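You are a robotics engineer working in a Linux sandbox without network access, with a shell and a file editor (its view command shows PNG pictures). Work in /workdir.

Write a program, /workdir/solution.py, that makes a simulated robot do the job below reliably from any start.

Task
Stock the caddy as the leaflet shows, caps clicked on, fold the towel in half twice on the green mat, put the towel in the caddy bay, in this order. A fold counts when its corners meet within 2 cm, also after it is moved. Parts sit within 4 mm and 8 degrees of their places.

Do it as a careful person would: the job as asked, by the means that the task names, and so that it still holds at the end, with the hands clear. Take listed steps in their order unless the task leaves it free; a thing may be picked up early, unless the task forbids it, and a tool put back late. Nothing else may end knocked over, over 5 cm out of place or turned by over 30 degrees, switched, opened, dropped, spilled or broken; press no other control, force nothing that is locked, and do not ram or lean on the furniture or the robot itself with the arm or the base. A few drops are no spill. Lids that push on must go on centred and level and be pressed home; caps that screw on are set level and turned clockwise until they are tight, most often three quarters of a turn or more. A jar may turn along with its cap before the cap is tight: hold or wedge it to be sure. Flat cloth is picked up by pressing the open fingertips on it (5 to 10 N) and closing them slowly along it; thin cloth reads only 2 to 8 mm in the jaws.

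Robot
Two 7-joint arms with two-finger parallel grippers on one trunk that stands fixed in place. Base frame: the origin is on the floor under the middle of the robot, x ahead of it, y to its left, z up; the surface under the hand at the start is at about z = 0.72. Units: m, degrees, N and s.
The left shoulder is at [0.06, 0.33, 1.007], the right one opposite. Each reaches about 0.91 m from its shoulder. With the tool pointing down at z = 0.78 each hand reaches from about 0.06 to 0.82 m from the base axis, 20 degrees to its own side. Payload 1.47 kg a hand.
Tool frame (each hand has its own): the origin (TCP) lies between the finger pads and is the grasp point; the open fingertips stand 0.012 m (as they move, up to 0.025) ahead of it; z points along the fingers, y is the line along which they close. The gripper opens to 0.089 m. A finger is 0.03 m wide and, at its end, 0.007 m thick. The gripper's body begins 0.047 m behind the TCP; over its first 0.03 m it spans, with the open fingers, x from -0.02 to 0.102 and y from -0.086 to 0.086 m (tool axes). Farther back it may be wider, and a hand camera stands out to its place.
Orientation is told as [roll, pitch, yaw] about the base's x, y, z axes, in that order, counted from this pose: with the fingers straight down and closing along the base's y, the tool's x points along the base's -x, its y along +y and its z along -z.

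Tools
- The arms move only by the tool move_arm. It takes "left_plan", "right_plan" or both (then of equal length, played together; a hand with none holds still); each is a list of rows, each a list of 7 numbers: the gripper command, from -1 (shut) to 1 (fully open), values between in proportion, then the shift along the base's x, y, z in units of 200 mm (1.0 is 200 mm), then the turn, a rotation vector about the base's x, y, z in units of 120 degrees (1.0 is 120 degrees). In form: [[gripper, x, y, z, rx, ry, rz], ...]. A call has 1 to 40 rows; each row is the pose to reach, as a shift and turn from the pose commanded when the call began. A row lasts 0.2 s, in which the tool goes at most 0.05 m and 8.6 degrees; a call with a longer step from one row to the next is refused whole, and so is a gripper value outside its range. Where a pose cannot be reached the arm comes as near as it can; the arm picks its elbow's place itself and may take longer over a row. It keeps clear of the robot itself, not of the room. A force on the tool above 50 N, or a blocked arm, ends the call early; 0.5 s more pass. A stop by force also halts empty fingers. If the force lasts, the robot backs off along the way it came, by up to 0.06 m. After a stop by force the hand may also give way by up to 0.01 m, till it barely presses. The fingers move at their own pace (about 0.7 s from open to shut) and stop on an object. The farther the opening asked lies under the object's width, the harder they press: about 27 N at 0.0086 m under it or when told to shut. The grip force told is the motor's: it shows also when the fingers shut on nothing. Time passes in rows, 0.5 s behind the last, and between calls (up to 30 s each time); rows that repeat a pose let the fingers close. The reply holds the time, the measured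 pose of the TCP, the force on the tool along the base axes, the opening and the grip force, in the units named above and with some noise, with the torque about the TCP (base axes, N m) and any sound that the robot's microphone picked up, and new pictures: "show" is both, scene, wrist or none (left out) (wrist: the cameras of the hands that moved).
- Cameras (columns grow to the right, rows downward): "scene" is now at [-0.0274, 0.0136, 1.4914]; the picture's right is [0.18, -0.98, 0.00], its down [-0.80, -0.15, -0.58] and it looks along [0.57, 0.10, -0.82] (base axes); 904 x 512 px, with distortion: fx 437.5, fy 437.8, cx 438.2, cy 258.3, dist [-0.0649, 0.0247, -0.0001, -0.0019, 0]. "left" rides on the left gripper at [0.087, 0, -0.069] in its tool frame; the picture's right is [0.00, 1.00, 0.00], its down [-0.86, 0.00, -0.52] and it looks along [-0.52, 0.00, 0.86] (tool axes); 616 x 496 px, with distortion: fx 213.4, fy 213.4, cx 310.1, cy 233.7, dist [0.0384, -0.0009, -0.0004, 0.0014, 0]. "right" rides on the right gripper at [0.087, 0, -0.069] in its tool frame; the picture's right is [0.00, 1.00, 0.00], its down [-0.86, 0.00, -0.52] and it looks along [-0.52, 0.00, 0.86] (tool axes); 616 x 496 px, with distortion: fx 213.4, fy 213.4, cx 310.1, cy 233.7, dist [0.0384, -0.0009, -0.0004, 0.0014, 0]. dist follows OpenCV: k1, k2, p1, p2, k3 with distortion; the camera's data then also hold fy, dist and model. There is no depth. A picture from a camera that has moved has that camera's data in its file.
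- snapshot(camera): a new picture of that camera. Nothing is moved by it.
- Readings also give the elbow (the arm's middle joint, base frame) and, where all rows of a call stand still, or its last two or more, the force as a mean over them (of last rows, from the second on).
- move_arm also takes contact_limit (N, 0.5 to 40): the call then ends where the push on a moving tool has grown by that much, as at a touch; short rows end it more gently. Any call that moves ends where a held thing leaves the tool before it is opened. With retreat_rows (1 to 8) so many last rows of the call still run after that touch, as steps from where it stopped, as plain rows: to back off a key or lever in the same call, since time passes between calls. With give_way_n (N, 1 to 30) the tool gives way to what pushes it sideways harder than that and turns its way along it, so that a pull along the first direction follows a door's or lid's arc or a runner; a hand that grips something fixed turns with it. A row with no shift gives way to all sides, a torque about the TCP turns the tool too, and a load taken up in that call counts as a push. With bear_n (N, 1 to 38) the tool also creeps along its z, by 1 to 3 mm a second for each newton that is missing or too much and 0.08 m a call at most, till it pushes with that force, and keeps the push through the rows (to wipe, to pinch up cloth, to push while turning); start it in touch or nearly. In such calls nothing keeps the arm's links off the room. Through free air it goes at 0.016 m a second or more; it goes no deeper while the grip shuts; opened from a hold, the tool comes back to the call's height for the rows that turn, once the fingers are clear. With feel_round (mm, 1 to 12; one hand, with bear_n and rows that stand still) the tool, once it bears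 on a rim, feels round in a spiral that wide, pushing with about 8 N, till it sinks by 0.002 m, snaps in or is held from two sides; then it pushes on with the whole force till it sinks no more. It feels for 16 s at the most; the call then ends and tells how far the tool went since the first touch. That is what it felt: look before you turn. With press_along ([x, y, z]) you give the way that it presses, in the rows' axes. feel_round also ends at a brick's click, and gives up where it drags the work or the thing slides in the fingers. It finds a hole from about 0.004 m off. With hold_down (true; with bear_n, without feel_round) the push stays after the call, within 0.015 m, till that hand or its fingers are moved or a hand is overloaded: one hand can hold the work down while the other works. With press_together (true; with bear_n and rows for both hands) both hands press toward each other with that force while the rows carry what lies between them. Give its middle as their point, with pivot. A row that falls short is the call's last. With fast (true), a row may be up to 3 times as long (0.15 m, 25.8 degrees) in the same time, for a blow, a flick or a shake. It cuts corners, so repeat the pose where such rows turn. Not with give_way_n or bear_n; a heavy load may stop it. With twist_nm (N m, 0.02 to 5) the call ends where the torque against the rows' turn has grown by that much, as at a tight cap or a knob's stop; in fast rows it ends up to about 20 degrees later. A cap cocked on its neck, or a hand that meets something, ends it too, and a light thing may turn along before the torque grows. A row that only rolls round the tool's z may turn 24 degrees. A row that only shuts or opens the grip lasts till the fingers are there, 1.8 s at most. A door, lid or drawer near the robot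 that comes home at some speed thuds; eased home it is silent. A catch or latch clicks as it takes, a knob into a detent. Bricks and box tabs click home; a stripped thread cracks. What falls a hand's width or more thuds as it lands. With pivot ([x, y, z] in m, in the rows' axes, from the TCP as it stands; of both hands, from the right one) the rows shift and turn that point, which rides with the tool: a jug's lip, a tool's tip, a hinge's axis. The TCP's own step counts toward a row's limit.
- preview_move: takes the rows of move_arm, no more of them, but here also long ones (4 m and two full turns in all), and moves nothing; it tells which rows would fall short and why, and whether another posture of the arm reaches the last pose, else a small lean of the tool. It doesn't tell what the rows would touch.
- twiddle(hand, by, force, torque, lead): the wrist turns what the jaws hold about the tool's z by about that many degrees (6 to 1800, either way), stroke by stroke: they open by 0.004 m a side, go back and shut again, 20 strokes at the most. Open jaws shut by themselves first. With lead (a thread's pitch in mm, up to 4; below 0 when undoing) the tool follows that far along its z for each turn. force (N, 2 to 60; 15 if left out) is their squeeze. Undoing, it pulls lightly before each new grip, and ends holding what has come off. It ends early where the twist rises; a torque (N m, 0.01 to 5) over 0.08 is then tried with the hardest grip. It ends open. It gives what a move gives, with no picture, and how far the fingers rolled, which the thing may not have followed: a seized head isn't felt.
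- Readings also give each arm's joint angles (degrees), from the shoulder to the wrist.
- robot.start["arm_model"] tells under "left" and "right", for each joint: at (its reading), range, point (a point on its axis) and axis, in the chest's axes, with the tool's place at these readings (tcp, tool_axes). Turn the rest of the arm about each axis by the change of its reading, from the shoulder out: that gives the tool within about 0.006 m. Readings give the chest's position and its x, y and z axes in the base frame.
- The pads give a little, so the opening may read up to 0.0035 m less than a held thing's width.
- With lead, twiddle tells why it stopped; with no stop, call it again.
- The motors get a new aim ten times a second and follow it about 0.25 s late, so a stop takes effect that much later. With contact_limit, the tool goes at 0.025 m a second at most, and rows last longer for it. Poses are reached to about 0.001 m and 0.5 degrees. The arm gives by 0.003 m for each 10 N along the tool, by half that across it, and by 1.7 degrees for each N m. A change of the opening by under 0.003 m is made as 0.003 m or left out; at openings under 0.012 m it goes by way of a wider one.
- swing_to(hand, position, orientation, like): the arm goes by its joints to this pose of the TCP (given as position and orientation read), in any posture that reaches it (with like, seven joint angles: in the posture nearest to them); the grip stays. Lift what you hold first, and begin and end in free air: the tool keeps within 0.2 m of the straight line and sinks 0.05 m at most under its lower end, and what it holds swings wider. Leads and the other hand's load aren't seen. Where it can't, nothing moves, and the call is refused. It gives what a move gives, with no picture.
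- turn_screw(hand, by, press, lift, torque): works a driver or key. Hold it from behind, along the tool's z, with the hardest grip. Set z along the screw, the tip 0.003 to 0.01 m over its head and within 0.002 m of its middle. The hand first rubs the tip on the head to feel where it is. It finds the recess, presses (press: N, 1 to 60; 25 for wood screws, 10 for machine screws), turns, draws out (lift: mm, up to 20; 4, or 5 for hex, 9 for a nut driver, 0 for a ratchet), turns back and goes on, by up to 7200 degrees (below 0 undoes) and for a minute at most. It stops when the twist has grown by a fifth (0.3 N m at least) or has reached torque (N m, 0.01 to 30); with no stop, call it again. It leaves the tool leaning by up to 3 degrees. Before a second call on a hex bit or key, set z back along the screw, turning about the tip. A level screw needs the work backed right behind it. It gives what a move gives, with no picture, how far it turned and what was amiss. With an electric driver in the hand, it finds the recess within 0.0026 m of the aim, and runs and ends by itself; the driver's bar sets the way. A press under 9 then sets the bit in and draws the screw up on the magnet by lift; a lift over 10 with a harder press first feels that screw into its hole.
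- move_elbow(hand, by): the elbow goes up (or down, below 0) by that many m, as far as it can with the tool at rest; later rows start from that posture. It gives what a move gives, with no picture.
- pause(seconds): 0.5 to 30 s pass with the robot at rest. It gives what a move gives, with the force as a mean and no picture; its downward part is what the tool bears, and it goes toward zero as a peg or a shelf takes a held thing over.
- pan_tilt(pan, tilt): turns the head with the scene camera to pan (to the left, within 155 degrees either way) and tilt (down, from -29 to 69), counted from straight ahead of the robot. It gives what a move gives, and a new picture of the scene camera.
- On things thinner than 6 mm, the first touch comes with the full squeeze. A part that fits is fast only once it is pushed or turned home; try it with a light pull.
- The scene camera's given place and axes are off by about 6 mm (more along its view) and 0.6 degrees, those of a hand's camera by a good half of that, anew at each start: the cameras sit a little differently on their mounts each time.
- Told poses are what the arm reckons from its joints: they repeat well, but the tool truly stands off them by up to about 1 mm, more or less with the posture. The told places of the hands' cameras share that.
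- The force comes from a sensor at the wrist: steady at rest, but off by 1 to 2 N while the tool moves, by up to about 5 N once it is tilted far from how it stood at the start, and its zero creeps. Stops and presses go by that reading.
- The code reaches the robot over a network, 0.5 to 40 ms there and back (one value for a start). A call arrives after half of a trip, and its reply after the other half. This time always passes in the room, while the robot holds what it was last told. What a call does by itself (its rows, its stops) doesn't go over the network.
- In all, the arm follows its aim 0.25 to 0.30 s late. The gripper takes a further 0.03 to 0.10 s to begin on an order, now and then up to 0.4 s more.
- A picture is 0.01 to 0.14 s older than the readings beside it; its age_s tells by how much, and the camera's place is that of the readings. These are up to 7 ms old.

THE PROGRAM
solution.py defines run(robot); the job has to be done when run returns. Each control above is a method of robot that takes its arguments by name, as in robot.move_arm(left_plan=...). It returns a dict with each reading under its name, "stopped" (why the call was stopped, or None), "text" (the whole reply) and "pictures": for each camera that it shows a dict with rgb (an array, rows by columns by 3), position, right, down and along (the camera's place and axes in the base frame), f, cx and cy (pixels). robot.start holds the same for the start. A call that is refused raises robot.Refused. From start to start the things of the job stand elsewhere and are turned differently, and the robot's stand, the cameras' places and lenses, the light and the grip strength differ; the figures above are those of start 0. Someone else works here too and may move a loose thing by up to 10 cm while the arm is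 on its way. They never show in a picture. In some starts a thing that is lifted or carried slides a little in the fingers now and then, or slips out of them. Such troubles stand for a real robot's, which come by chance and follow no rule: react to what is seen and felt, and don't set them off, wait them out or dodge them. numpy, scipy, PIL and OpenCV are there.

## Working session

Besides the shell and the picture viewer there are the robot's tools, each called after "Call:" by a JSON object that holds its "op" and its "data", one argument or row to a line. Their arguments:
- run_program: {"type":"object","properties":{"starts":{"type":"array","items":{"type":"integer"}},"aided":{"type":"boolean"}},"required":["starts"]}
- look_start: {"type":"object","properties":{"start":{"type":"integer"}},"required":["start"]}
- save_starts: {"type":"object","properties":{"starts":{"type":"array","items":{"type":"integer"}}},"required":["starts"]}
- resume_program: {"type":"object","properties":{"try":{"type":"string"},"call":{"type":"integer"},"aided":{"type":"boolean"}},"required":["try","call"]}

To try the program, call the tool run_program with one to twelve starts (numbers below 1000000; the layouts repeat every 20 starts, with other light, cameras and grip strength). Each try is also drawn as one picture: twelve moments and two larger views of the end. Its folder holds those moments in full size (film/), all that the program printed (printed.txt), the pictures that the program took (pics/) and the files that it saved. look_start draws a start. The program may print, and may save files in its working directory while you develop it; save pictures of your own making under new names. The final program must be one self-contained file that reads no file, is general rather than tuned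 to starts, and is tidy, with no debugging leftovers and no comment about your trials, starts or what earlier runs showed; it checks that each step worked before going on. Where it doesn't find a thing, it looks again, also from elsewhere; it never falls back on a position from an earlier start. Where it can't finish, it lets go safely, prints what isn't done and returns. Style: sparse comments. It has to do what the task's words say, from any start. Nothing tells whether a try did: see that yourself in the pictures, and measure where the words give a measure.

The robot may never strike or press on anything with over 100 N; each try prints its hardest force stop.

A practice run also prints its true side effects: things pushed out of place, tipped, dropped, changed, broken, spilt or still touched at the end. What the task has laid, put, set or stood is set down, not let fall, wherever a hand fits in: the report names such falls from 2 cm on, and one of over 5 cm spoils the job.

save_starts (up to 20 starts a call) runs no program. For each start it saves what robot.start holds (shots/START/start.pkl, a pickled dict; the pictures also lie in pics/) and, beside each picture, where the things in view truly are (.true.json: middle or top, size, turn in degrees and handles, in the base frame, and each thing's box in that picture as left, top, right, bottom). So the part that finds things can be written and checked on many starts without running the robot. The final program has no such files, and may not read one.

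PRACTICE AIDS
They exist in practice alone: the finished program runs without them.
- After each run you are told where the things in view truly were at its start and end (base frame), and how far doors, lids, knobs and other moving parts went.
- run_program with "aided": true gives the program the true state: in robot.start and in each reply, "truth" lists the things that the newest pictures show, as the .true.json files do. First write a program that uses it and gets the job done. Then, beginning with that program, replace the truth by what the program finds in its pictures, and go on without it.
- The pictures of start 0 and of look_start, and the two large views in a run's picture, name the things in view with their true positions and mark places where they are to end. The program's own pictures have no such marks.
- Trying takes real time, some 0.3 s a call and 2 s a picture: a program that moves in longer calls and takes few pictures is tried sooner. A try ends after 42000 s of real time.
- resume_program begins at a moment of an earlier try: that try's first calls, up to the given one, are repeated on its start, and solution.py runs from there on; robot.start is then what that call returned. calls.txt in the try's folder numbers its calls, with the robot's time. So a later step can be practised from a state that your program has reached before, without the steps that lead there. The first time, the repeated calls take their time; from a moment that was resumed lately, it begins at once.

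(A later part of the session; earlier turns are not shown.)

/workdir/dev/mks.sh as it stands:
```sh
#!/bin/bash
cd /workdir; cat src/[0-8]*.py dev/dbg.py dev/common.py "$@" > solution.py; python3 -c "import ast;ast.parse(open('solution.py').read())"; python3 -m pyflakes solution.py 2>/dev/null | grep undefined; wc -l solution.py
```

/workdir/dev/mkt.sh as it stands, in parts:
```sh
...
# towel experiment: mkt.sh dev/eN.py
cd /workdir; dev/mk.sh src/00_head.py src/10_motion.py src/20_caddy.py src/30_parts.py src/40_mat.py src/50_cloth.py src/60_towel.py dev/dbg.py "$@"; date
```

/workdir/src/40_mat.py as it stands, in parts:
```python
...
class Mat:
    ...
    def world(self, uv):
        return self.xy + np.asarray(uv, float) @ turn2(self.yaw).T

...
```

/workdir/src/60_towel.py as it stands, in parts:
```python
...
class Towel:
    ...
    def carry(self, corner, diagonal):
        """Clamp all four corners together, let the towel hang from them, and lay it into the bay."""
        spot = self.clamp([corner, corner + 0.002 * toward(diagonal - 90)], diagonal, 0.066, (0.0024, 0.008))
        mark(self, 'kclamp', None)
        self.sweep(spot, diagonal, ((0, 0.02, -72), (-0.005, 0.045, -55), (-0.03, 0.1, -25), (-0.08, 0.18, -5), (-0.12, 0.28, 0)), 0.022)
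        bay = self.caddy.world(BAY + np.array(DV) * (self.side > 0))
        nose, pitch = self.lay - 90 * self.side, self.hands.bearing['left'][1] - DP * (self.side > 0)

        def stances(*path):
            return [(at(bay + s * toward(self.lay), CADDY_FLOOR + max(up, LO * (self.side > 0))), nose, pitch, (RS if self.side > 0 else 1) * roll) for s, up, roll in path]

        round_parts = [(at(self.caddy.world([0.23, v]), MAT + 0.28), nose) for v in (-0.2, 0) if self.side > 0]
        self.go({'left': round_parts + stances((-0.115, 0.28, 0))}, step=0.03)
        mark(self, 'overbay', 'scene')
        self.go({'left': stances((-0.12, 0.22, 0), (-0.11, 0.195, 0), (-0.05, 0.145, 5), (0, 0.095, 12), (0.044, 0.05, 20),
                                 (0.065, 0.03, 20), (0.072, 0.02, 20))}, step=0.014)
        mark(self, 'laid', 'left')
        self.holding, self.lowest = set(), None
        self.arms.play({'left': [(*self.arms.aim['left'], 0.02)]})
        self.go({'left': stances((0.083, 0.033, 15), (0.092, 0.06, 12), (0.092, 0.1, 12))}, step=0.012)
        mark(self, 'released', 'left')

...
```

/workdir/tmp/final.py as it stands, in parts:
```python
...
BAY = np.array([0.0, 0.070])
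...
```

```bash
cd /workdir && python3 - <<'E'
p='src/60_towel.py'; s=open(p).read()
s=s.replace("        bay = self.caddy.world(BAY + np.array(DV) * (self.side > 0))\n","        # With the parts to the left of the bay, the wrist passes over them and has to stay higher.\n        aside, least, lean = (0.01, 0.05, -0.6) if self.side > 0 else (0, 0, 1)\n        bay = self.caddy.world(BAY + [0, aside])\n")
s=s.replace(" - DP * (self.side > 0)","")
s=s.replace("CADDY_FLOOR + max(up, LO * (self.side > 0))), nose, pitch, (RS if self.side > 0 else 1) * roll) for s, up, roll in path]","CADDY_FLOOR + max(up, least)), nose, pitch, lean * roll) for s, up, roll in path]")
open(p,'w').write(s)
E
grep -n "def carry" -A24 src/60_towel.py; cd dev; python3 h2.py "STEPS='carry'" 9 2; cd ..; dev/mks.sh dev/ev.py dev/e57.py; (timeout 200 python3 dev/mock4.py 9 | tail -5) & (timeout 200 python3 dev/mock4.py 2 | tail -5); wait
```

```text
516:    def carry(self, corner, diagonal):
517-        """Clamp all four corners together, let the towel hang from them, and lay it into the bay."""
518-        spot = self.clamp([corner, corner + 0.002 * toward(diagonal - 90)], diagonal, 0.066, (0.0024, 0.008))
519-        mark(self, 'kclamp', None)
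520-        self.sweep(spot, diagonal, ((0, 0.02, -72), (-0.005, 0.045, -55), (-0.03, 0.1, -25), (-0.08, 0.18, -5), (-0.12, 0.28, 0)), 0.022)
521-        # With the parts to the left of the bay, the wrist passes over them and has to stay higher.
522-        aside, least, lean = (0.01, 0.05, -0.6) if self.side > 0 else (0, 0, 1)
523-        bay = self.caddy.world(BAY + [0, aside])
524-        nose, pitch = self.lay - 90 * self.side, self.hands.bearing['left'][1]
525-
526-        def stances(*path):
527-            return [(at(bay + s * toward(self.lay), CADDY_FLOOR + max(up, least)), nose, pitch, lean * roll) for s, up, roll in path]
528-
529-        round_parts = [(at(self.caddy.world([0.23, v]), MAT + 0.28), nose) for v in (-0.2, 0) if self.side > 0]
530-        self.go({'left': round_parts + stances((-0.115, 0.28, 0))}, step=0.03)
531-        mark(self, 'overbay', 'scene')
532-        self.go({'left': stances((-0.12, 0.22, 0), (-0.11, 0.195, 0), (-0.05, 0.145, 5), (0, 0.095, 12), (0.044, 0.05, 20),
533-                                 (0.065, 0.03, 20), (0.072, 0.02, 20))}, step=0.014)
534-        mark(self, 'laid', 'left')
535-        self.holding, self.lowest = set(), None
536-        self.arms.play({'left': [(*self.arms.aim['left'], 0.02)]})
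537-        self.go({'left': stances((0.083, 0.033, 15), (0.092, 0.06, 12), (0.092, 0.1, 12))}, step=0.012)
538-        mark(self, 'released', 'left')
539-
540-    def lies_folded(self, outline):
 9 carry   t 76 table   11 hand  215 arm  352 part    1 caddy   33 j7  86 j4  51 ik   0 j6  76 tiltl  86 tiltr   0 table@l[-5, 7, 3] part@l[11,-48,5][('can', 43, 70, 25, [0.6, -0.098, 0.948]), ('red cap', 34, 61, 26, [0.61, -0.105, 0.941])]
      ease (5, [-3, -57, 31]) (3, [12, -46, 7])
 2 carry   t 75 table   11 hand  314 arm  450 part   17 caddy   15 j7  85 j4  69 ik   0 j6  75 tiltl  86 tiltr   0 table@l[-5, 7, 3] part@l[3,-42,6][] caddy@l[3,-41,3]
      ease (0, 0) (0, [3, -40, 5])
2316 solution.py
STEP 255.9000000000002 packet
STEP 247.70000000000016 packet
STEP 331.20000000000033 stowed
STEP 324.6000000000003 stowed

STEP 255.9000000000002 packet
STEP 247.70000000000016 packet
STEP 331.20000000000033 stowed
STEP 324.6000000000003 stowed
```

Call:
{"op": "run_program", "data": {
  "starts": [400,402,403,404,405,406,409,410,411,414,415,417],
  "aided": true
}}

```text
start 400: the program ran to its end; ended at 435 s after 250 calls; force stops 0; side effects: none; picture: runs/057_start400/film.png
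truly, at the start (base frame, m): cleaning caddy middle [0.64, -0.042, 0.738], turned -91.0 degrees; air duster can middle [0.457, 0.109, 0.8], turned -141.0 degrees; wipes pot middle [0.469, -0.127, 0.761], turned 5.0 degrees; blue spray bottle middle [0.367, 0.034, 0.772], turned 158.0 degrees; green spray bottle middle [0.481, 0.011, 0.772], turned -17.0 degrees; swab tube middle [0.387, 0.1, 0.759], turned 162.0 degrees; keyboard brush middle [0.346, -0.156, 0.76], turned -71.0 degrees; label remover bottle middle [0.323, 0.108, 0.757], turned -101.0 degrees; blue spray cap middle [0.344, -0.104, 0.733], turned 50.0 degrees; green spray cap middle [0.372, -0.278, 0.733], turned -128.0 degrees; red spray cap middle [0.436, -0.066, 0.733], turned -24.0 degrees; teal pot lid middle [0.407, -0.209, 0.728], turned 98.0 degrees; towel middle [0.52, 0.37, 0.741], its own corners [[0.562, 0.406, 0.723], [0.575, 0.302, 0.741], [0.547, 0.266, 0.723], [0.405, 0.326, 0.723]], 25% lying open; green mat top [0.56, 0.35, 0.722], turned -90.0 degrees; caddy bay top [0.64, 0.028, 0.725], turned -91.0 degrees
truly, at the end (base frame, m): cleaning caddy middle [0.64, -0.042, 0.738], turned -91.0 degrees; air duster can middle [0.457, 0.109, 0.801], turned -142.0 degrees; wipes pot middle [0.469, -0.127, 0.761], turned 5.0 degrees; blue spray bottle middle [0.367, 0.034, 0.772], turned 158.0 degrees; green spray bottle middle [0.48, 0.01, 0.772], turned -16.0 degrees; swab tube middle [0.387, 0.1, 0.759], turned 162.0 degrees; keyboard brush middle [0.346, -0.156, 0.76], turned -71.0 degrees; label remover bottle middle [0.323, 0.108, 0.757], turned -101.0 degrees; blue spray cap middle [0.344, -0.104, 0.733], turned 50.0 degrees; green spray cap middle [0.372, -0.278, 0.733],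 turned -128.0 degrees; red spray cap middle [0.436, -0.066, 0.733], turned -24.0 degrees; teal pot lid middle [0.407, -0.209, 0.728], turned 98.0 degrees; towel middle [0.639, 0.031, 0.735], its own corners [[0.571, -0.049, 0.728], [0.568, -0.043, 0.732], [0.576, -0.053, 0.732], [0.57, -0.057, 0.726]], 24% lying open; green mat top [0.56, 0.35, 0.722], turned -90.0 degrees; caddy bay top [0.64, 0.028, 0.725], turned -91.0 degrees

start 402: the program ran to its end; ended at 453 s after 261 calls; force stops 0; side effects: none; picture: runs/057_start402/film.png
truly, at the start (base frame, m): cleaning caddy middle [0.645, -0.17, 0.738], turned -88.0 degrees; air duster can middle [0.42, 0.004, 0.8], turned -12.0 degrees; wipes pot middle [0.436, -0.22, 0.761], turned 5.0 degrees; blue spray bottle middle [0.393, -0.152, 0.772], turned -2.0 degrees; green spray bottle middle [0.479, -0.127, 0.772], turned -2.0 degrees; swab tube middle [0.351, -0.301, 0.759], turned 92.0 degrees; keyboard brush middle [0.384, -0.356, 0.76], turned -135.0 degrees; label remover bottle middle [0.39, -0.065, 0.757], turned 38.0 degrees; blue spray cap middle [0.34, -0.101, 0.733], turned 177.0 degrees; green spray cap middle [0.37, -0.242, 0.733], turned -146.0 degrees; red spray cap middle [0.327, -0.353, 0.733], turned -12.0 degrees; teal pot lid middle [0.472, -0.326, 0.728], turned -70.0 degrees; towel middle [0.505, 0.295, 0.74], its own corners [[0.535, 0.346, 0.723], [0.598, 0.261, 0.76], [0.581, 0.204, 0.723], [0.371, 0.29, 0.723]], 30% lying open; green mat top [0.56, 0.25, 0.722], turned -90.0 degrees; caddy bay top [0.643, -0.1, 0.725], turned -88.0 degrees
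truly, at the end (base frame, m): cleaning caddy middle [0.645, -0.17, 0.738], turned -88.0 degrees; air duster can middle [0.42, 0.004, 0.8], turned -12.0 degrees; wipes pot middle [0.436, -0.22, 0.761], turned 5.0 degrees; blue spray bottle middle [0.393, -0.152, 0.772], turned -2.0 degrees; green spray bottle middle [0.479, -0.127, 0.772], turned -2.0 degrees; swab tube middle [0.351, -0.301, 0.759], turned 92.0 degrees; keyboard brush middle [0.384, -0.356, 0.76], turned -135.0 degrees; label remover bottle middle [0.39, -0.065, 0.757], turned 38.0 degrees; blue spray cap middle [0.34, -0.101, 0.733], turned 177.0 degrees; green spray cap middle [0.37, -0.242, 0.733], turned -146.0 degrees; red spray cap middle [0.327, -0.353, 0.733], turned -12.0 degrees; teal pot lid middle [0.472, -0.326, 0.728], turned -70.0 degrees; towel middle [0.626, -0.115, 0.733], its own corners [[0.559, -0.203, 0.726], [0.57, -0.194, 0.735], [0.558, -0.19, 0.736], [0.556, -0.2, 0.729]], 24% lying open; green mat top [0.56, 0.25, 0.722], turned -90.0 degrees; caddy bay top [0.643, -0.1, 0.725], turned -88.0 degrees

start 403: the program ran to its end; ended at 427 s after 246 calls; force stops 0; side effects: none; picture: runs/057_start403/film.png
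truly, at the start (base frame, m): cleaning caddy middle [0.641, -0.196, 0.738], turned -93.0 degrees; air duster can middle [0.468, -0.001, 0.8], turned 73.0 degrees; wipes pot middle [0.439, -0.258, 0.761], turned 18.0 degrees; blue spray bottle middle [0.473, -0.161, 0.772], turned -34.0 degrees; green spray bottle middle [0.407, -0.075, 0.772], turned 11.0 degrees; swab tube middle [0.347, -0.109, 0.759], turned -91.0 degrees; keyboard brush middle [0.395, -0.354, 0.76], turned -154.0 degrees; label remover bottle middle [0.465, -0.101, 0.757], turned 14.0 degrees; blue spray cap middle [0.333, -0.241, 0.733], turned 173.0 degrees; green spray cap middle [0.455, -0.341, 0.733], turned 17.0 degrees; red spray cap middle [0.407, -0.164, 0.733], turned -59.0 degrees; teal pot lid middle [0.332, -0.345, 0.728], turned -174.0 degrees; towel middle [0.565, 0.224, 0.74], its own corners [[0.59, 0.273, 0.723], [0.652, 0.198, 0.754], [0.633, 0.128, 0.723], [0.428, 0.217, 0.723]], 29% lying open; green mat top [0.56, 0.25, 0.722], turned -90.0 degrees; caddy bay top [0.645, -0.126, 0.725], turned -93.0 degrees
truly, at the end (base frame, m): cleaning caddy middle [0.641, -0.196, 0.738], turned -93.0 degrees; air duster can middle [0.468, -0.001, 0.8], turned 73.0 degrees; wipes pot middle [0.439, -0.258, 0.761], turned 18.0 degrees; blue spray bottle middle [0.473, -0.161, 0.772], turned -34.0 degrees; green spray bottle middle [0.407, -0.075, 0.772], turned 11.0 degrees; swab tube middle [0.347, -0.109, 0.759], turned -91.0 degrees; keyboard brush middle [0.395, -0.354, 0.76], turned -154.0 degrees; label remover bottle middle [0.465, -0.101, 0.757], turned 14.0 degrees; blue spray cap middle [0.333, -0.241, 0.733], turned 173.0 degrees; green spray cap middle [0.455, -0.341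, 0.733], turned 17.0 degrees; red spray cap middle [0.407, -0.164, 0.733], turned -59.0 degrees; teal pot lid middle [0.332, -0.345, 0.728], turned -174.0 degrees; towel middle [0.637, -0.126, 0.729], its own corners [[0.567, -0.214, 0.727], [0.573, -0.206, 0.734], [0.567, -0.205, 0.733], [0.564, -0.212, 0.727]], 26% lying open; green mat top [0.56, 0.25, 0.722], turned -90.0 degrees; caddy bay top [0.645, -0.126, 0.725], turned -93.0 degrees

start 404: the program ran to its end; ended at 348 s after 199 calls; force stops 0; side effects: none; picture: runs/057_start404/film.png
truly, at the start (base frame, m): cleaning caddy middle [0.712, -0.107, 0.738], turned -90.0 degrees; air duster can middle [0.504, 0.025, 0.8], turned -10.0 degrees; wipes pot middle [0.51, -0.196, 0.761], turned 1.0 degrees; blue spray bottle middle [0.426, -0.161, 0.772], turned 122.0 degrees; green spray bottle middle [0.491, -0.116, 0.772], turned -172.0 degrees; swab tube middle [0.429, 0.027, 0.759], turned 146.0 degrees; keyboard brush middle [0.558, -0.055, 0.76], turned -102.0 degrees; label remover bottle middle [0.433, -0.075, 0.757], turned -59.0 degrees; blue spray cap middle [0.378, 0.045, 0.733], turned -86.0 degrees; green spray cap middle [0.376, -0.075, 0.733], turned 171.0 degrees; red spray cap middle [0.404, -0.221, 0.733], turned 87.0 degrees; teal pot lid middle [0.417, -0.298, 0.728], turned -109.0 degrees; towel middle [0.621, 0.333, 0.74], its own corners [[0.655, 0.371, 0.723], [0.702, 0.286, 0.728], [0.678, 0.247, 0.726], [0.483, 0.344, 0.723]], 30% lying open; green mat top [0.61, 0.3, 0.722], turned -90.0 degrees; caddy bay top [0.712, -0.037, 0.725], turned -90.0 degrees
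truly, at the end (base frame, m): cleaning caddy middle [0.712, -0.107, 0.738], turned -90.0 degrees; air duster can middle [0.504, 0.025, 0.8], turned -10.0 degrees; wipes pot middle [0.51, -0.196, 0.761], turned 1.0 degrees; blue spray bottle middle [0.426, -0.161, 0.772], turned 122.0 degrees; green spray bottle middle [0.491, -0.116, 0.772], turned -172.0 degrees; swab tube middle [0.429, 0.027, 0.759], turned 146.0 degrees; keyboard brush middle [0.558, -0.055, 0.76], turned -102.0 degrees; label remover bottle middle [0.433, -0.075, 0.757], turned -59.0 degrees; blue spray cap middle [0.393, 0.065, 0.733], turned -103.0 degrees; green spray cap middle [0.376, -0.075, 0.733], turned 171.0 degrees; red spray cap middle [0.404, -0.221, 0.733], turned 87.0 degrees; teal pot lid middle [0.417, -0.298, 0.728], turned -109.0 degrees; towel middle [0.524, 0.466, 0.726], its own corners [[0.603, 0.39, 0.724], [0.595, 0.392, 0.738], [0.596, 0.39, 0.737], [0.597, 0.39, 0.728]], 25% lying open; green mat top [0.61, 0.3, 0.722], turned -90.0 degrees; caddy bay top [0.712, -0.037, 0.725], turned -90.0 degrees

start 405: the program ran to its end; ended at 427 s after 246 calls; force stops 0; side effects: none; picture: runs/057_start405/film.png
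truly, at the start (base frame, m): cleaning caddy middle [0.7, -0.185, 0.738], turned -89.0 degrees; air duster can middle [0.458, -0.03, 0.8], turned -7.0 degrees; wipes pot middle [0.449, -0.215, 0.761], turned -173.0 degrees; blue spray bottle middle [0.54, -0.165, 0.772], turned -4.0 degrees; green spray bottle middle [0.473, -0.101, 0.772], turned 92.0 degrees; swab tube middle [0.428, -0.155, 0.759], turned -88.0 degrees; keyboard brush middle [0.49, -0.297, 0.76], turned 47.0 degrees; label remover bottle middle [0.39, -0.03, 0.757], turned 13.0 degrees; blue spray cap middle [0.523, -0.03, 0.733], turned -146.0 degrees; green spray cap middle [0.517, -0.238, 0.733], turned 106.0 degrees; red spray cap middle [0.408, -0.314, 0.733], turned -41.0 degrees; teal pot lid middle [0.49, -0.371, 0.728], turned 178.0 degrees; towel middle [0.615, 0.231, 0.74], its own corners [[0.645, 0.286, 0.723], [0.687, 0.172, 0.748], [0.696, 0.148, 0.723], [0.453, 0.239, 0.723]], 32% lying open; green mat top [0.61, 0.25, 0.722], turned -90.0 degrees; caddy bay top [0.699, -0.115, 0.725], turned -89.0 degrees
truly, at the end (base frame, m): cleaning caddy middle [0.7, -0.184, 0.738], turned -89.0 degrees; air duster can middle [0.458, -0.03, 0.801], turned -7.0 degrees; wipes pot middle [0.449, -0.215, 0.761], turned -173.0 degrees; blue spray bottle middle [0.54, -0.165, 0.772], turned -4.0 degrees; green spray bottle middle [0.473, -0.101, 0.772], turned 92.0 degrees; swab tube middle [0.428, -0.155, 0.759], turned -88.0 degrees; keyboard brush middle [0.49, -0.297, 0.76], turned 47.0 degrees; label remover bottle middle [0.422, -0.011, 0.734], turned 136.0 degrees; blue spray cap middle [0.523, -0.03, 0.733], turned -146.0 degrees; green spray cap middle [0.517, -0.238, 0.733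], turned 106.0 degrees; red spray cap middle [0.408, -0.314, 0.733], turned -41.0 degrees; teal pot lid middle [0.49, -0.371, 0.728], turned 178.0 degrees; towel middle [0.687, -0.12, 0.734], its own corners [[0.629, -0.206, 0.727], [0.638, -0.201, 0.735], [0.63, -0.197, 0.731], [0.628, -0.204, 0.728]], 22% lying open; green mat top [0.61, 0.25, 0.722], turned -90.0 degrees; caddy bay top [0.699, -0.115, 0.725], turned -89.0 degrees

start 406: the program ran to its end; ended at 296 s after 133 calls; force stops 0; side effects: none; picture: runs/057_start406/film.png
truly, at the start (base frame, m): cleaning caddy middle [0.735, -0.253, 0.738], turned -86.0 degrees; air duster can middle [0.465, -0.091, 0.8], turned 73.0 degrees; wipes pot middle [0.559, -0.374, 0.761], turned -7.0 degrees; blue spray bottle middle [0.554, -0.262, 0.772], turned -156.0 degrees; green spray bottle middle [0.55, -0.121, 0.772], turned -168.0 degrees; swab tube middle [0.481, -0.355, 0.759], turned -14.0 degrees; keyboard brush middle [0.423, -0.186, 0.76], turned -38.0 degrees; label remover bottle middle [0.487, -0.176, 0.757], turned -178.0 degrees; blue spray cap middle [0.555, -0.185, 0.733], turned 131.0 degrees; green spray cap middle [0.489, -0.267, 0.733], turned -48.0 degrees; red spray cap middle [0.446, -0.414, 0.733], turned -52.0 degrees; teal pot lid middle [0.557, -0.458, 0.728], turned -10.0 degrees; towel middle [0.63, 0.098, 0.74], its own corners [[0.65, 0.141, 0.723], [0.716, 0.068, 0.752], [0.704, 0.002, 0.723], [0.507, 0.107, 0.723]], 29% lying open; caddy bay top [0.729, -0.184, 0.725], turned -86.0 degrees
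truly, at the end (base frame, m): cleaning caddy middle [0.735, -0.253, 0.738], turned -86.0 degrees; air duster can middle [0.639, 0.1, 0.749], turned -75.0 degrees; wipes pot middle [0.559, -0.374, 0.761], turned -7.0 degrees; blue spray bottle middle [0.554, -0.262, 0.772], turned -156.0 degrees; green spray bottle middle [0.55, -0.121, 0.772], turned -168.0 degrees; swab tube middle [0.481, -0.355, 0.759], turned -14.0 degrees; keyboard brush middle [0.423, -0.186, 0.76], turned -38.0 degrees; label remover bottle middle [0.487, -0.176, 0.757], turned -178.0 degrees; blue spray cap middle [0.555, -0.185, 0.733], turned 131.0 degrees; green spray cap middle [0.489, -0.267, 0.733], turned -48.0 degrees; red spray cap middle [0.446, -0.414, 0.733], turned -52.0 degrees; teal pot lid middle [0.557, -0.458, 0.728], turned -10.0 degrees; towel middle [0.711, 0.152, 0.731], its own corners [[0.569, 0.141, 0.726], [0.611, 0.017, 0.747], [0.647, 0.147, 0.724], [0.861, 0.322, 0.737]], 40% lying open; green mat top [0.66, 0.15, 0.722], turned -90.0 degrees; caddy bay top [0.729, -0.184, 0.725], turned -86.0 degrees

start 409: the program ran to its end; ended at 480 s after 281 calls; force stops 0; side effects: none; picture: runs/057_start409/film.png
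truly, at the start (base frame, m): cleaning caddy middle [0.631, -0.169, 0.738], turned 88.0 degrees; air duster can middle [0.461, 0.017, 0.8], turned -13.0 degrees; wipes pot middle [0.429, -0.263, 0.761], turned 1.0 degrees; blue spray bottle middle [0.391, -0.149, 0.772], turned -78.0 degrees; green spray bottle middle [0.466, -0.053, 0.772], turned -83.0 degrees; swab tube middle [0.394, -0.005, 0.759], turned -16.0 degrees; keyboard brush middle [0.354, -0.305, 0.76], turned -98.0 degrees; label remover bottle middle [0.354, -0.091, 0.757], turned -143.0 degrees; blue spray cap middle [0.481, -0.135, 0.733], turned 1.0 degrees; green spray cap middle [0.336, -0.21, 0.733], turned 55.0 degrees; red spray cap middle [0.321, -0.372, 0.733], turned -138.0 degrees; teal pot lid middle [0.445, -0.343, 0.728], turned -147.0 degrees; towel middle [0.544, 0.229, 0.745], its own corners [[0.581, 0.255, 0.723], [0.578, 0.144, 0.744], [0.582, 0.116, 0.725], [0.492, 0.307, 0.79]], 21% lying open; caddy bay top [0.629, -0.239, 0.725], turned 88.0 degrees
truly, at the end (base frame, m): cleaning caddy middle [0.636, -0.168, 0.738], turned 88.0 degrees; air duster can middle [0.461, 0.017, 0.801], turned -13.0 degrees; wipes pot middle [0.429, -0.263, 0.761], turned 1.0 degrees; blue spray bottle middle [0.391, -0.149, 0.772], turned -78.0 degrees; green spray bottle middle [0.466, -0.053, 0.772], turned -83.0 degrees; swab tube middle [0.394, -0.005, 0.759], turned -16.0 degrees; keyboard brush middle [0.354, -0.305, 0.76], turned -98.0 degrees; label remover bottle middle [0.354, -0.091, 0.757], turned -143.0 degrees; blue spray cap middle [0.481, -0.135, 0.733], turned 1.0 degrees; green spray cap middle [0.336, -0.21, 0.733], turned 55.0 degrees; red spray cap middle [0.321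, -0.372, 0.733], turned -138.0 degrees; teal pot lid middle [0.445, -0.343, 0.728], turned -147.0 degrees; towel middle [0.667, -0.211, 0.733], its own corners [[0.745, -0.159, 0.754], [0.747, -0.159, 0.753], [0.745, -0.174, 0.757], [0.741, -0.167, 0.739]], 24% lying open; green mat top [0.56, 0.25, 0.722], turned -90.0 degrees; caddy bay top [0.633, -0.238, 0.725], turned 88.0 degrees

start 410: the program ran to its end; ended at 340 s after 192 calls; force stops 0; side effects: none; picture: runs/057_start410/film.png
truly, at the start (base frame, m): cleaning caddy middle [0.755, -0.104, 0.738], turned -89.0 degrees; air duster can middle [0.54, 0.046, 0.8], turned -5.0 degrees; wipes pot middle [0.565, -0.176, 0.761], turned -11.0 degrees; blue spray bottle middle [0.568, -0.1, 0.772], turned -2.0 degrees; green spray bottle middle [0.56, -0.028, 0.772], turned -45.0 degrees; swab tube middle [0.438, -0.042, 0.759], turned 131.0 degrees; keyboard brush middle [0.481, -0.299, 0.76], turned 176.0 degrees; label remover bottle middle [0.469, 0.014, 0.757], turned 67.0 degrees; blue spray cap middle [0.5, -0.192, 0.733], turned 155.0 degrees; green spray cap middle [0.486, -0.122, 0.733], turned -139.0 degrees; red spray cap middle [0.43, -0.222, 0.733], turned -71.0 degrees; teal pot lid middle [0.544, -0.27, 0.728], turned -122.0 degrees; towel middle [0.651, 0.348, 0.741], its own corners [[0.686, 0.389, 0.723], [0.717, 0.287, 0.736], [0.708, 0.254, 0.723], [0.525, 0.357, 0.723]], 28% lying open; green mat top [0.66, 0.3, 0.722], turned -90.0 degrees; caddy bay top [0.753, -0.034, 0.725], turned -89.0 degrees
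truly, at the end (base frame, m): cleaning caddy middle [0.755, -0.104, 0.738], turned -89.0 degrees; air duster can middle [0.54, 0.046, 0.8], turned -5.0 degrees; wipes pot middle [0.565, -0.176, 0.761], turned -11.0 degrees; blue spray bottle middle [0.568, -0.1, 0.772], turned -2.0 degrees; green spray bottle middle [0.56, -0.028, 0.772], turned -45.0 degrees; swab tube middle [0.438, -0.042, 0.759], turned 131.0 degrees; keyboard brush middle [0.481, -0.299, 0.76], turned 176.0 degrees; label remover bottle middle [0.469, 0.014, 0.757], turned 67.0 degrees; blue spray cap middle [0.5, -0.192, 0.733], turned 155.0 degrees; green spray cap middle [0.486, -0.122, 0.733], turned -139.0 degrees; red spray cap middle [0.43, -0.222, 0.733], turned -71.0 degrees; teal pot lid middle [0.544, -0.27, 0.728], turned -122.0 degrees; towel middle [0.614, 0.47, 0.726], its own corners [[0.686, 0.387, 0.724], [0.685, 0.393, 0.727], [0.672, 0.379, 0.727], [0.687, 0.393, 0.725]], 25% lying open; green mat top [0.66, 0.3, 0.722], turned -90.0 degrees; caddy bay top [0.753, -0.034, 0.725], turned -89.0 degrees

start 411: the program ran to its end; ended at 450 s after 268 calls; force stops 0; side effects: none; picture: runs/057_start411/film.png
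truly, at the start (base frame, m): cleaning caddy middle [0.648, -0.208, 0.738], turned -92.0 degrees; air duster can middle [0.444, -0.073, 0.8], turned 5.0 degrees; wipes pot middle [0.465, -0.314, 0.761], turned 143.0 degrees; blue spray bottle middle [0.389, -0.174, 0.772], turned 22.0 degrees; green spray bottle middle [0.466, -0.202, 0.772], turned -15.0 degrees; swab tube middle [0.411, -0.233, 0.759], turned -4.0 degrees; keyboard brush middle [0.387, -0.323, 0.76], turned -53.0 degrees; label remover bottle middle [0.459, -0.138, 0.757], turned -73.0 degrees; blue spray cap middle [0.348, -0.09, 0.733], turned 55.0 degrees; green spray cap middle [0.335, -0.405, 0.733], turned -4.0 degrees; red spray cap middle [0.347, -0.239, 0.733], turned 142.0 degrees; teal pot lid middle [0.43, -0.395, 0.728], turned 97.0 degrees; towel middle [0.527, 0.119, 0.74], its own corners [[0.548, 0.159, 0.723], [0.592, 0.056, 0.742], [0.606, 0.028, 0.729], [0.427, 0.14, 0.723]], 27% lying open; green mat top [0.56, 0.2, 0.722], turned -90.0 degrees; caddy bay top [0.65, -0.138, 0.725], turned -92.0 degrees
truly, at the end (base frame, m): cleaning caddy middle [0.648, -0.208, 0.738], turned -92.0 degrees; air duster can middle [0.444, -0.073, 0.8], turned 5.0 degrees; wipes pot middle [0.465, -0.314, 0.761], turned 143.0 degrees; blue spray bottle middle [0.389, -0.174, 0.772], turned 22.0 degrees; green spray bottle middle [0.466, -0.202, 0.772], turned -15.0 degrees; swab tube middle [0.411, -0.233, 0.759], turned -4.0 degrees; keyboard brush middle [0.387, -0.323, 0.76], turned -53.0 degrees; label remover bottle middle [0.459, -0.138, 0.757], turned -73.0 degrees; blue spray cap middle [0.348, -0.09, 0.733], turned 55.0 degrees; green spray cap middle [0.335, -0.405, 0.733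], turned -4.0 degrees; red spray cap middle [0.347, -0.239, 0.733], turned 142.0 degrees; teal pot lid middle [0.43, -0.395, 0.728], turned 97.0 degrees; towel middle [0.65, -0.131, 0.729], its own corners [[0.58, -0.218, 0.731], [0.588, -0.215, 0.738], [0.58, -0.209, 0.738], [0.579, -0.215, 0.731]], 27% lying open; green mat top [0.56, 0.2, 0.722], turned -90.0 degrees; caddy bay top [0.65, -0.138, 0.725], turned -92.0 degrees

start 414: the program ran to its end; ended at 530 s after 286 calls; force stops 1, the hardest at 63 N; side effects: none; picture: runs/057_start414/film.png
truly, at the start (base frame, m): cleaning caddy middle [0.702, -0.304, 0.738], turned -87.0 degrees; air duster can middle [0.508, -0.107, 0.8], turned -18.0 degrees; wipes pot middle [0.464, -0.347, 0.761], turned -8.0 degrees; blue spray bottle middle [0.478, -0.254, 0.772], turned 46.0 degrees; green spray bottle middle [0.525, -0.189, 0.772], turned -12.0 degrees; swab tube middle [0.405, -0.098, 0.759], turned -36.0 degrees; keyboard brush middle [0.404, -0.481, 0.76], turned -95.0 degrees; label remover bottle middle [0.387, -0.222, 0.757], turned -91.0 degrees; blue spray cap middle [0.468, -0.181, 0.733], turned -152.0 degrees; green spray cap middle [0.395, -0.277, 0.733], turned -98.0 degrees; red spray cap middle [0.391, -0.342, 0.733], turned 101.0 degrees; teal pot lid middle [0.489, -0.443, 0.728], turned -171.0 degrees; towel middle [0.568, 0.113, 0.741], its own corners [[0.582, 0.162, 0.723], [0.657, 0.074, 0.753], [0.656, 0.046, 0.723], [0.425, 0.087, 0.723]], 29% lying open; caddy bay top [0.698, -0.234, 0.725], turned -87.0 degrees
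truly, at the end (base frame, m): cleaning caddy middle [0.702, -0.304, 0.738], turned -87.0 degrees; air duster can middle [0.508, -0.107, 0.801], turned -19.0 degrees; wipes pot middle [0.464, -0.347, 0.761], turned -8.0 degrees; blue spray bottle middle [0.478, -0.254, 0.772], turned 46.0 degrees; green spray bottle middle [0.525, -0.189, 0.772], turned -12.0 degrees; swab tube middle [0.47, -0.092, 0.734], turned 143.0 degrees; keyboard brush middle [0.404, -0.481, 0.76], turned -95.0 degrees; label remover bottle middle [0.387, -0.222, 0.757], turned -91.0 degrees; blue spray cap middle [0.468, -0.181, 0.733], turned -152.0 degrees; green spray cap middle [0.395, -0.277, 0.733], turned -98.0 degrees; red spray cap middle [0.391, -0.342, 0.733], turned 101.0 degrees; teal pot lid middle [0.489, -0.443, 0.728], turned -171.0 degrees; towel middle [0.694, -0.251, 0.732], its own corners [[0.63, -0.338, 0.74], [0.628, -0.329, 0.737], [0.62, -0.321, 0.734], [0.621, -0.332, 0.729]], 24% lying open; green mat top [0.61, 0.15, 0.722], turned -90.0 degrees; caddy bay top [0.698, -0.234, 0.725], turned -87.0 degrees
Looking again: a hand did not get there.

start 415: the program ran to its end; ended at 262 s after 146 calls; force stops 0; side effects: kit towel is still touched; picture: runs/057_start415/film.png
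truly, at the start (base frame, m): cleaning caddy middle [0.651, -0.126, 0.738], turned -92.0 degrees; air duster can middle [0.465, -0.022, 0.8], turned -8.0 degrees; wipes pot middle [0.413, -0.218, 0.761], turned 5.0 degrees; blue spray bottle middle [0.478, -0.119, 0.772], turned -7.0 degrees; green spray bottle middle [0.485, 0.048, 0.772], turned 103.0 degrees; swab tube middle [0.422, -0.13, 0.759], turned -150.0 degrees; keyboard brush middle [0.372, 0.018, 0.76], turned -93.0 degrees; label remover bottle middle [0.386, -0.075, 0.757], turned -169.0 degrees; blue spray cap middle [0.335, -0.034, 0.733], turned 3.0 degrees; green spray cap middle [0.365, -0.155, 0.733], turned -125.0 degrees; red spray cap middle [0.341, -0.326, 0.733], turned -68.0 degrees; teal pot lid middle [0.42, -0.298, 0.728], turned 41.0 degrees; towel middle [0.565, 0.334, 0.741], its own corners [[0.599, 0.368, 0.723], [0.631, 0.27, 0.746], [0.583, 0.212, 0.723], [0.521, 0.312, 0.761]], 25% lying open; green mat top [0.56, 0.3, 0.722], turned -90.0 degrees; caddy bay top [0.655, -0.056, 0.725], turned -92.0 degrees
truly, at the end (base frame, m): cleaning caddy middle [0.651, -0.126, 0.738], turned -92.0 degrees; air duster can middle [0.465, -0.022, 0.8], turned -8.0 degrees; wipes pot middle [0.413, -0.218, 0.761], turned 5.0 degrees; blue spray bottle middle [0.478, -0.119, 0.772], turned -7.0 degrees; green spray bottle middle [0.485, 0.048, 0.772], turned 103.0 degrees; swab tube middle [0.422, -0.13, 0.759], turned -150.0 degrees; keyboard brush middle [0.372, 0.018, 0.76], turned -93.0 degrees; label remover bottle middle [0.386, -0.075, 0.757], turned -169.0 degrees; blue spray cap middle [0.335, -0.034, 0.733], turned 3.0 degrees; green spray cap middle [0.365, -0.155, 0.733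], turned -125.0 degrees; red spray cap middle [0.341, -0.326, 0.733], turned -68.0 degrees; teal pot lid middle [0.42, -0.298, 0.728], turned 41.0 degrees; towel middle [0.504, 0.325, 0.728], its own corners [[0.404, 0.517, 0.722], [0.686, 0.46, 0.723], [0.587, 0.146, 0.723], [0.326, 0.196, 0.741]], 85% lying open; caddy bay top [0.655, -0.056, 0.725], turned -92.0 degrees

start 417: the program ran to its end; ended at 438 s after 253 calls; force stops 0; side effects: none; picture: runs/057_start417/film.png
truly, at the start (base frame, m): cleaning caddy middle [0.645, -0.307, 0.738], turned -89.0 degrees; air duster can middle [0.463, -0.149, 0.8], turned -7.0 degrees; wipes pot middle [0.468, -0.441, 0.761], turned -11.0 degrees; blue spray bottle middle [0.362, -0.391, 0.772], turned -86.0 degrees; green spray bottle middle [0.481, -0.323, 0.772], turned 175.0 degrees; swab tube middle [0.335, -0.276, 0.759], turned -61.0 degrees; keyboard brush middle [0.399, -0.442, 0.76], turned 94.0 degrees; label remover bottle middle [0.469, -0.215, 0.757], turned 117.0 degrees; blue spray cap middle [0.431, -0.516, 0.733], turned 69.0 degrees; green spray cap middle [0.359, -0.176, 0.733], turned -107.0 degrees; red spray cap middle [0.407, -0.326, 0.733], turned -163.0 degrees; teal pot lid middle [0.335, -0.48, 0.728], turned -79.0 degrees; towel middle [0.571, 0.037, 0.741], its own corners [[0.601, 0.079, 0.723], [0.619, -0.039, 0.736], [0.638, -0.053, 0.723], [0.43, 0.056, 0.723]], 30% lying open; green mat top [0.56, 0.1, 0.722], turned -90.0 degrees; caddy bay top [0.644, -0.237, 0.725], turned -89.0 degrees
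truly, at the end (base frame, m): cleaning caddy middle [0.645, -0.307, 0.738], turned -89.0 degrees; air duster can middle [0.463, -0.149, 0.801], turned -7.0 degrees; wipes pot middle [0.468, -0.441, 0.761], turned -11.0 degrees; blue spray bottle middle [0.362, -0.391, 0.772], turned -86.0 degrees; green spray bottle middle [0.481, -0.323, 0.772], turned 175.0 degrees; swab tube middle [0.335, -0.276, 0.759], turned -61.0 degrees; keyboard brush middle [0.399, -0.442, 0.76], turned 94.0 degrees; label remover bottle middle [0.469, -0.215, 0.757], turned 117.0 degrees; blue spray cap middle [0.431, -0.516, 0.733], turned 69.0 degrees; green spray cap middle [0.359, -0.176, 0.733], turned -107.0 degrees; red spray cap middle [0.407, -0.326, 0.733], turned -163.0 degrees; teal pot lid middle [0.335, -0.48, 0.728], turned -79.0 degrees; towel middle [0.642, -0.256, 0.733], its own corners [[0.573, -0.339, 0.726], [0.576, -0.329, 0.733], [0.569, -0.324, 0.731], [0.567, -0.332, 0.726]], 24% lying open; green mat top [0.56, 0.1, 0.722], turned -90.0 degrees; caddy bay top [0.644, -0.237, 0.725], turned -89.0 degrees
```

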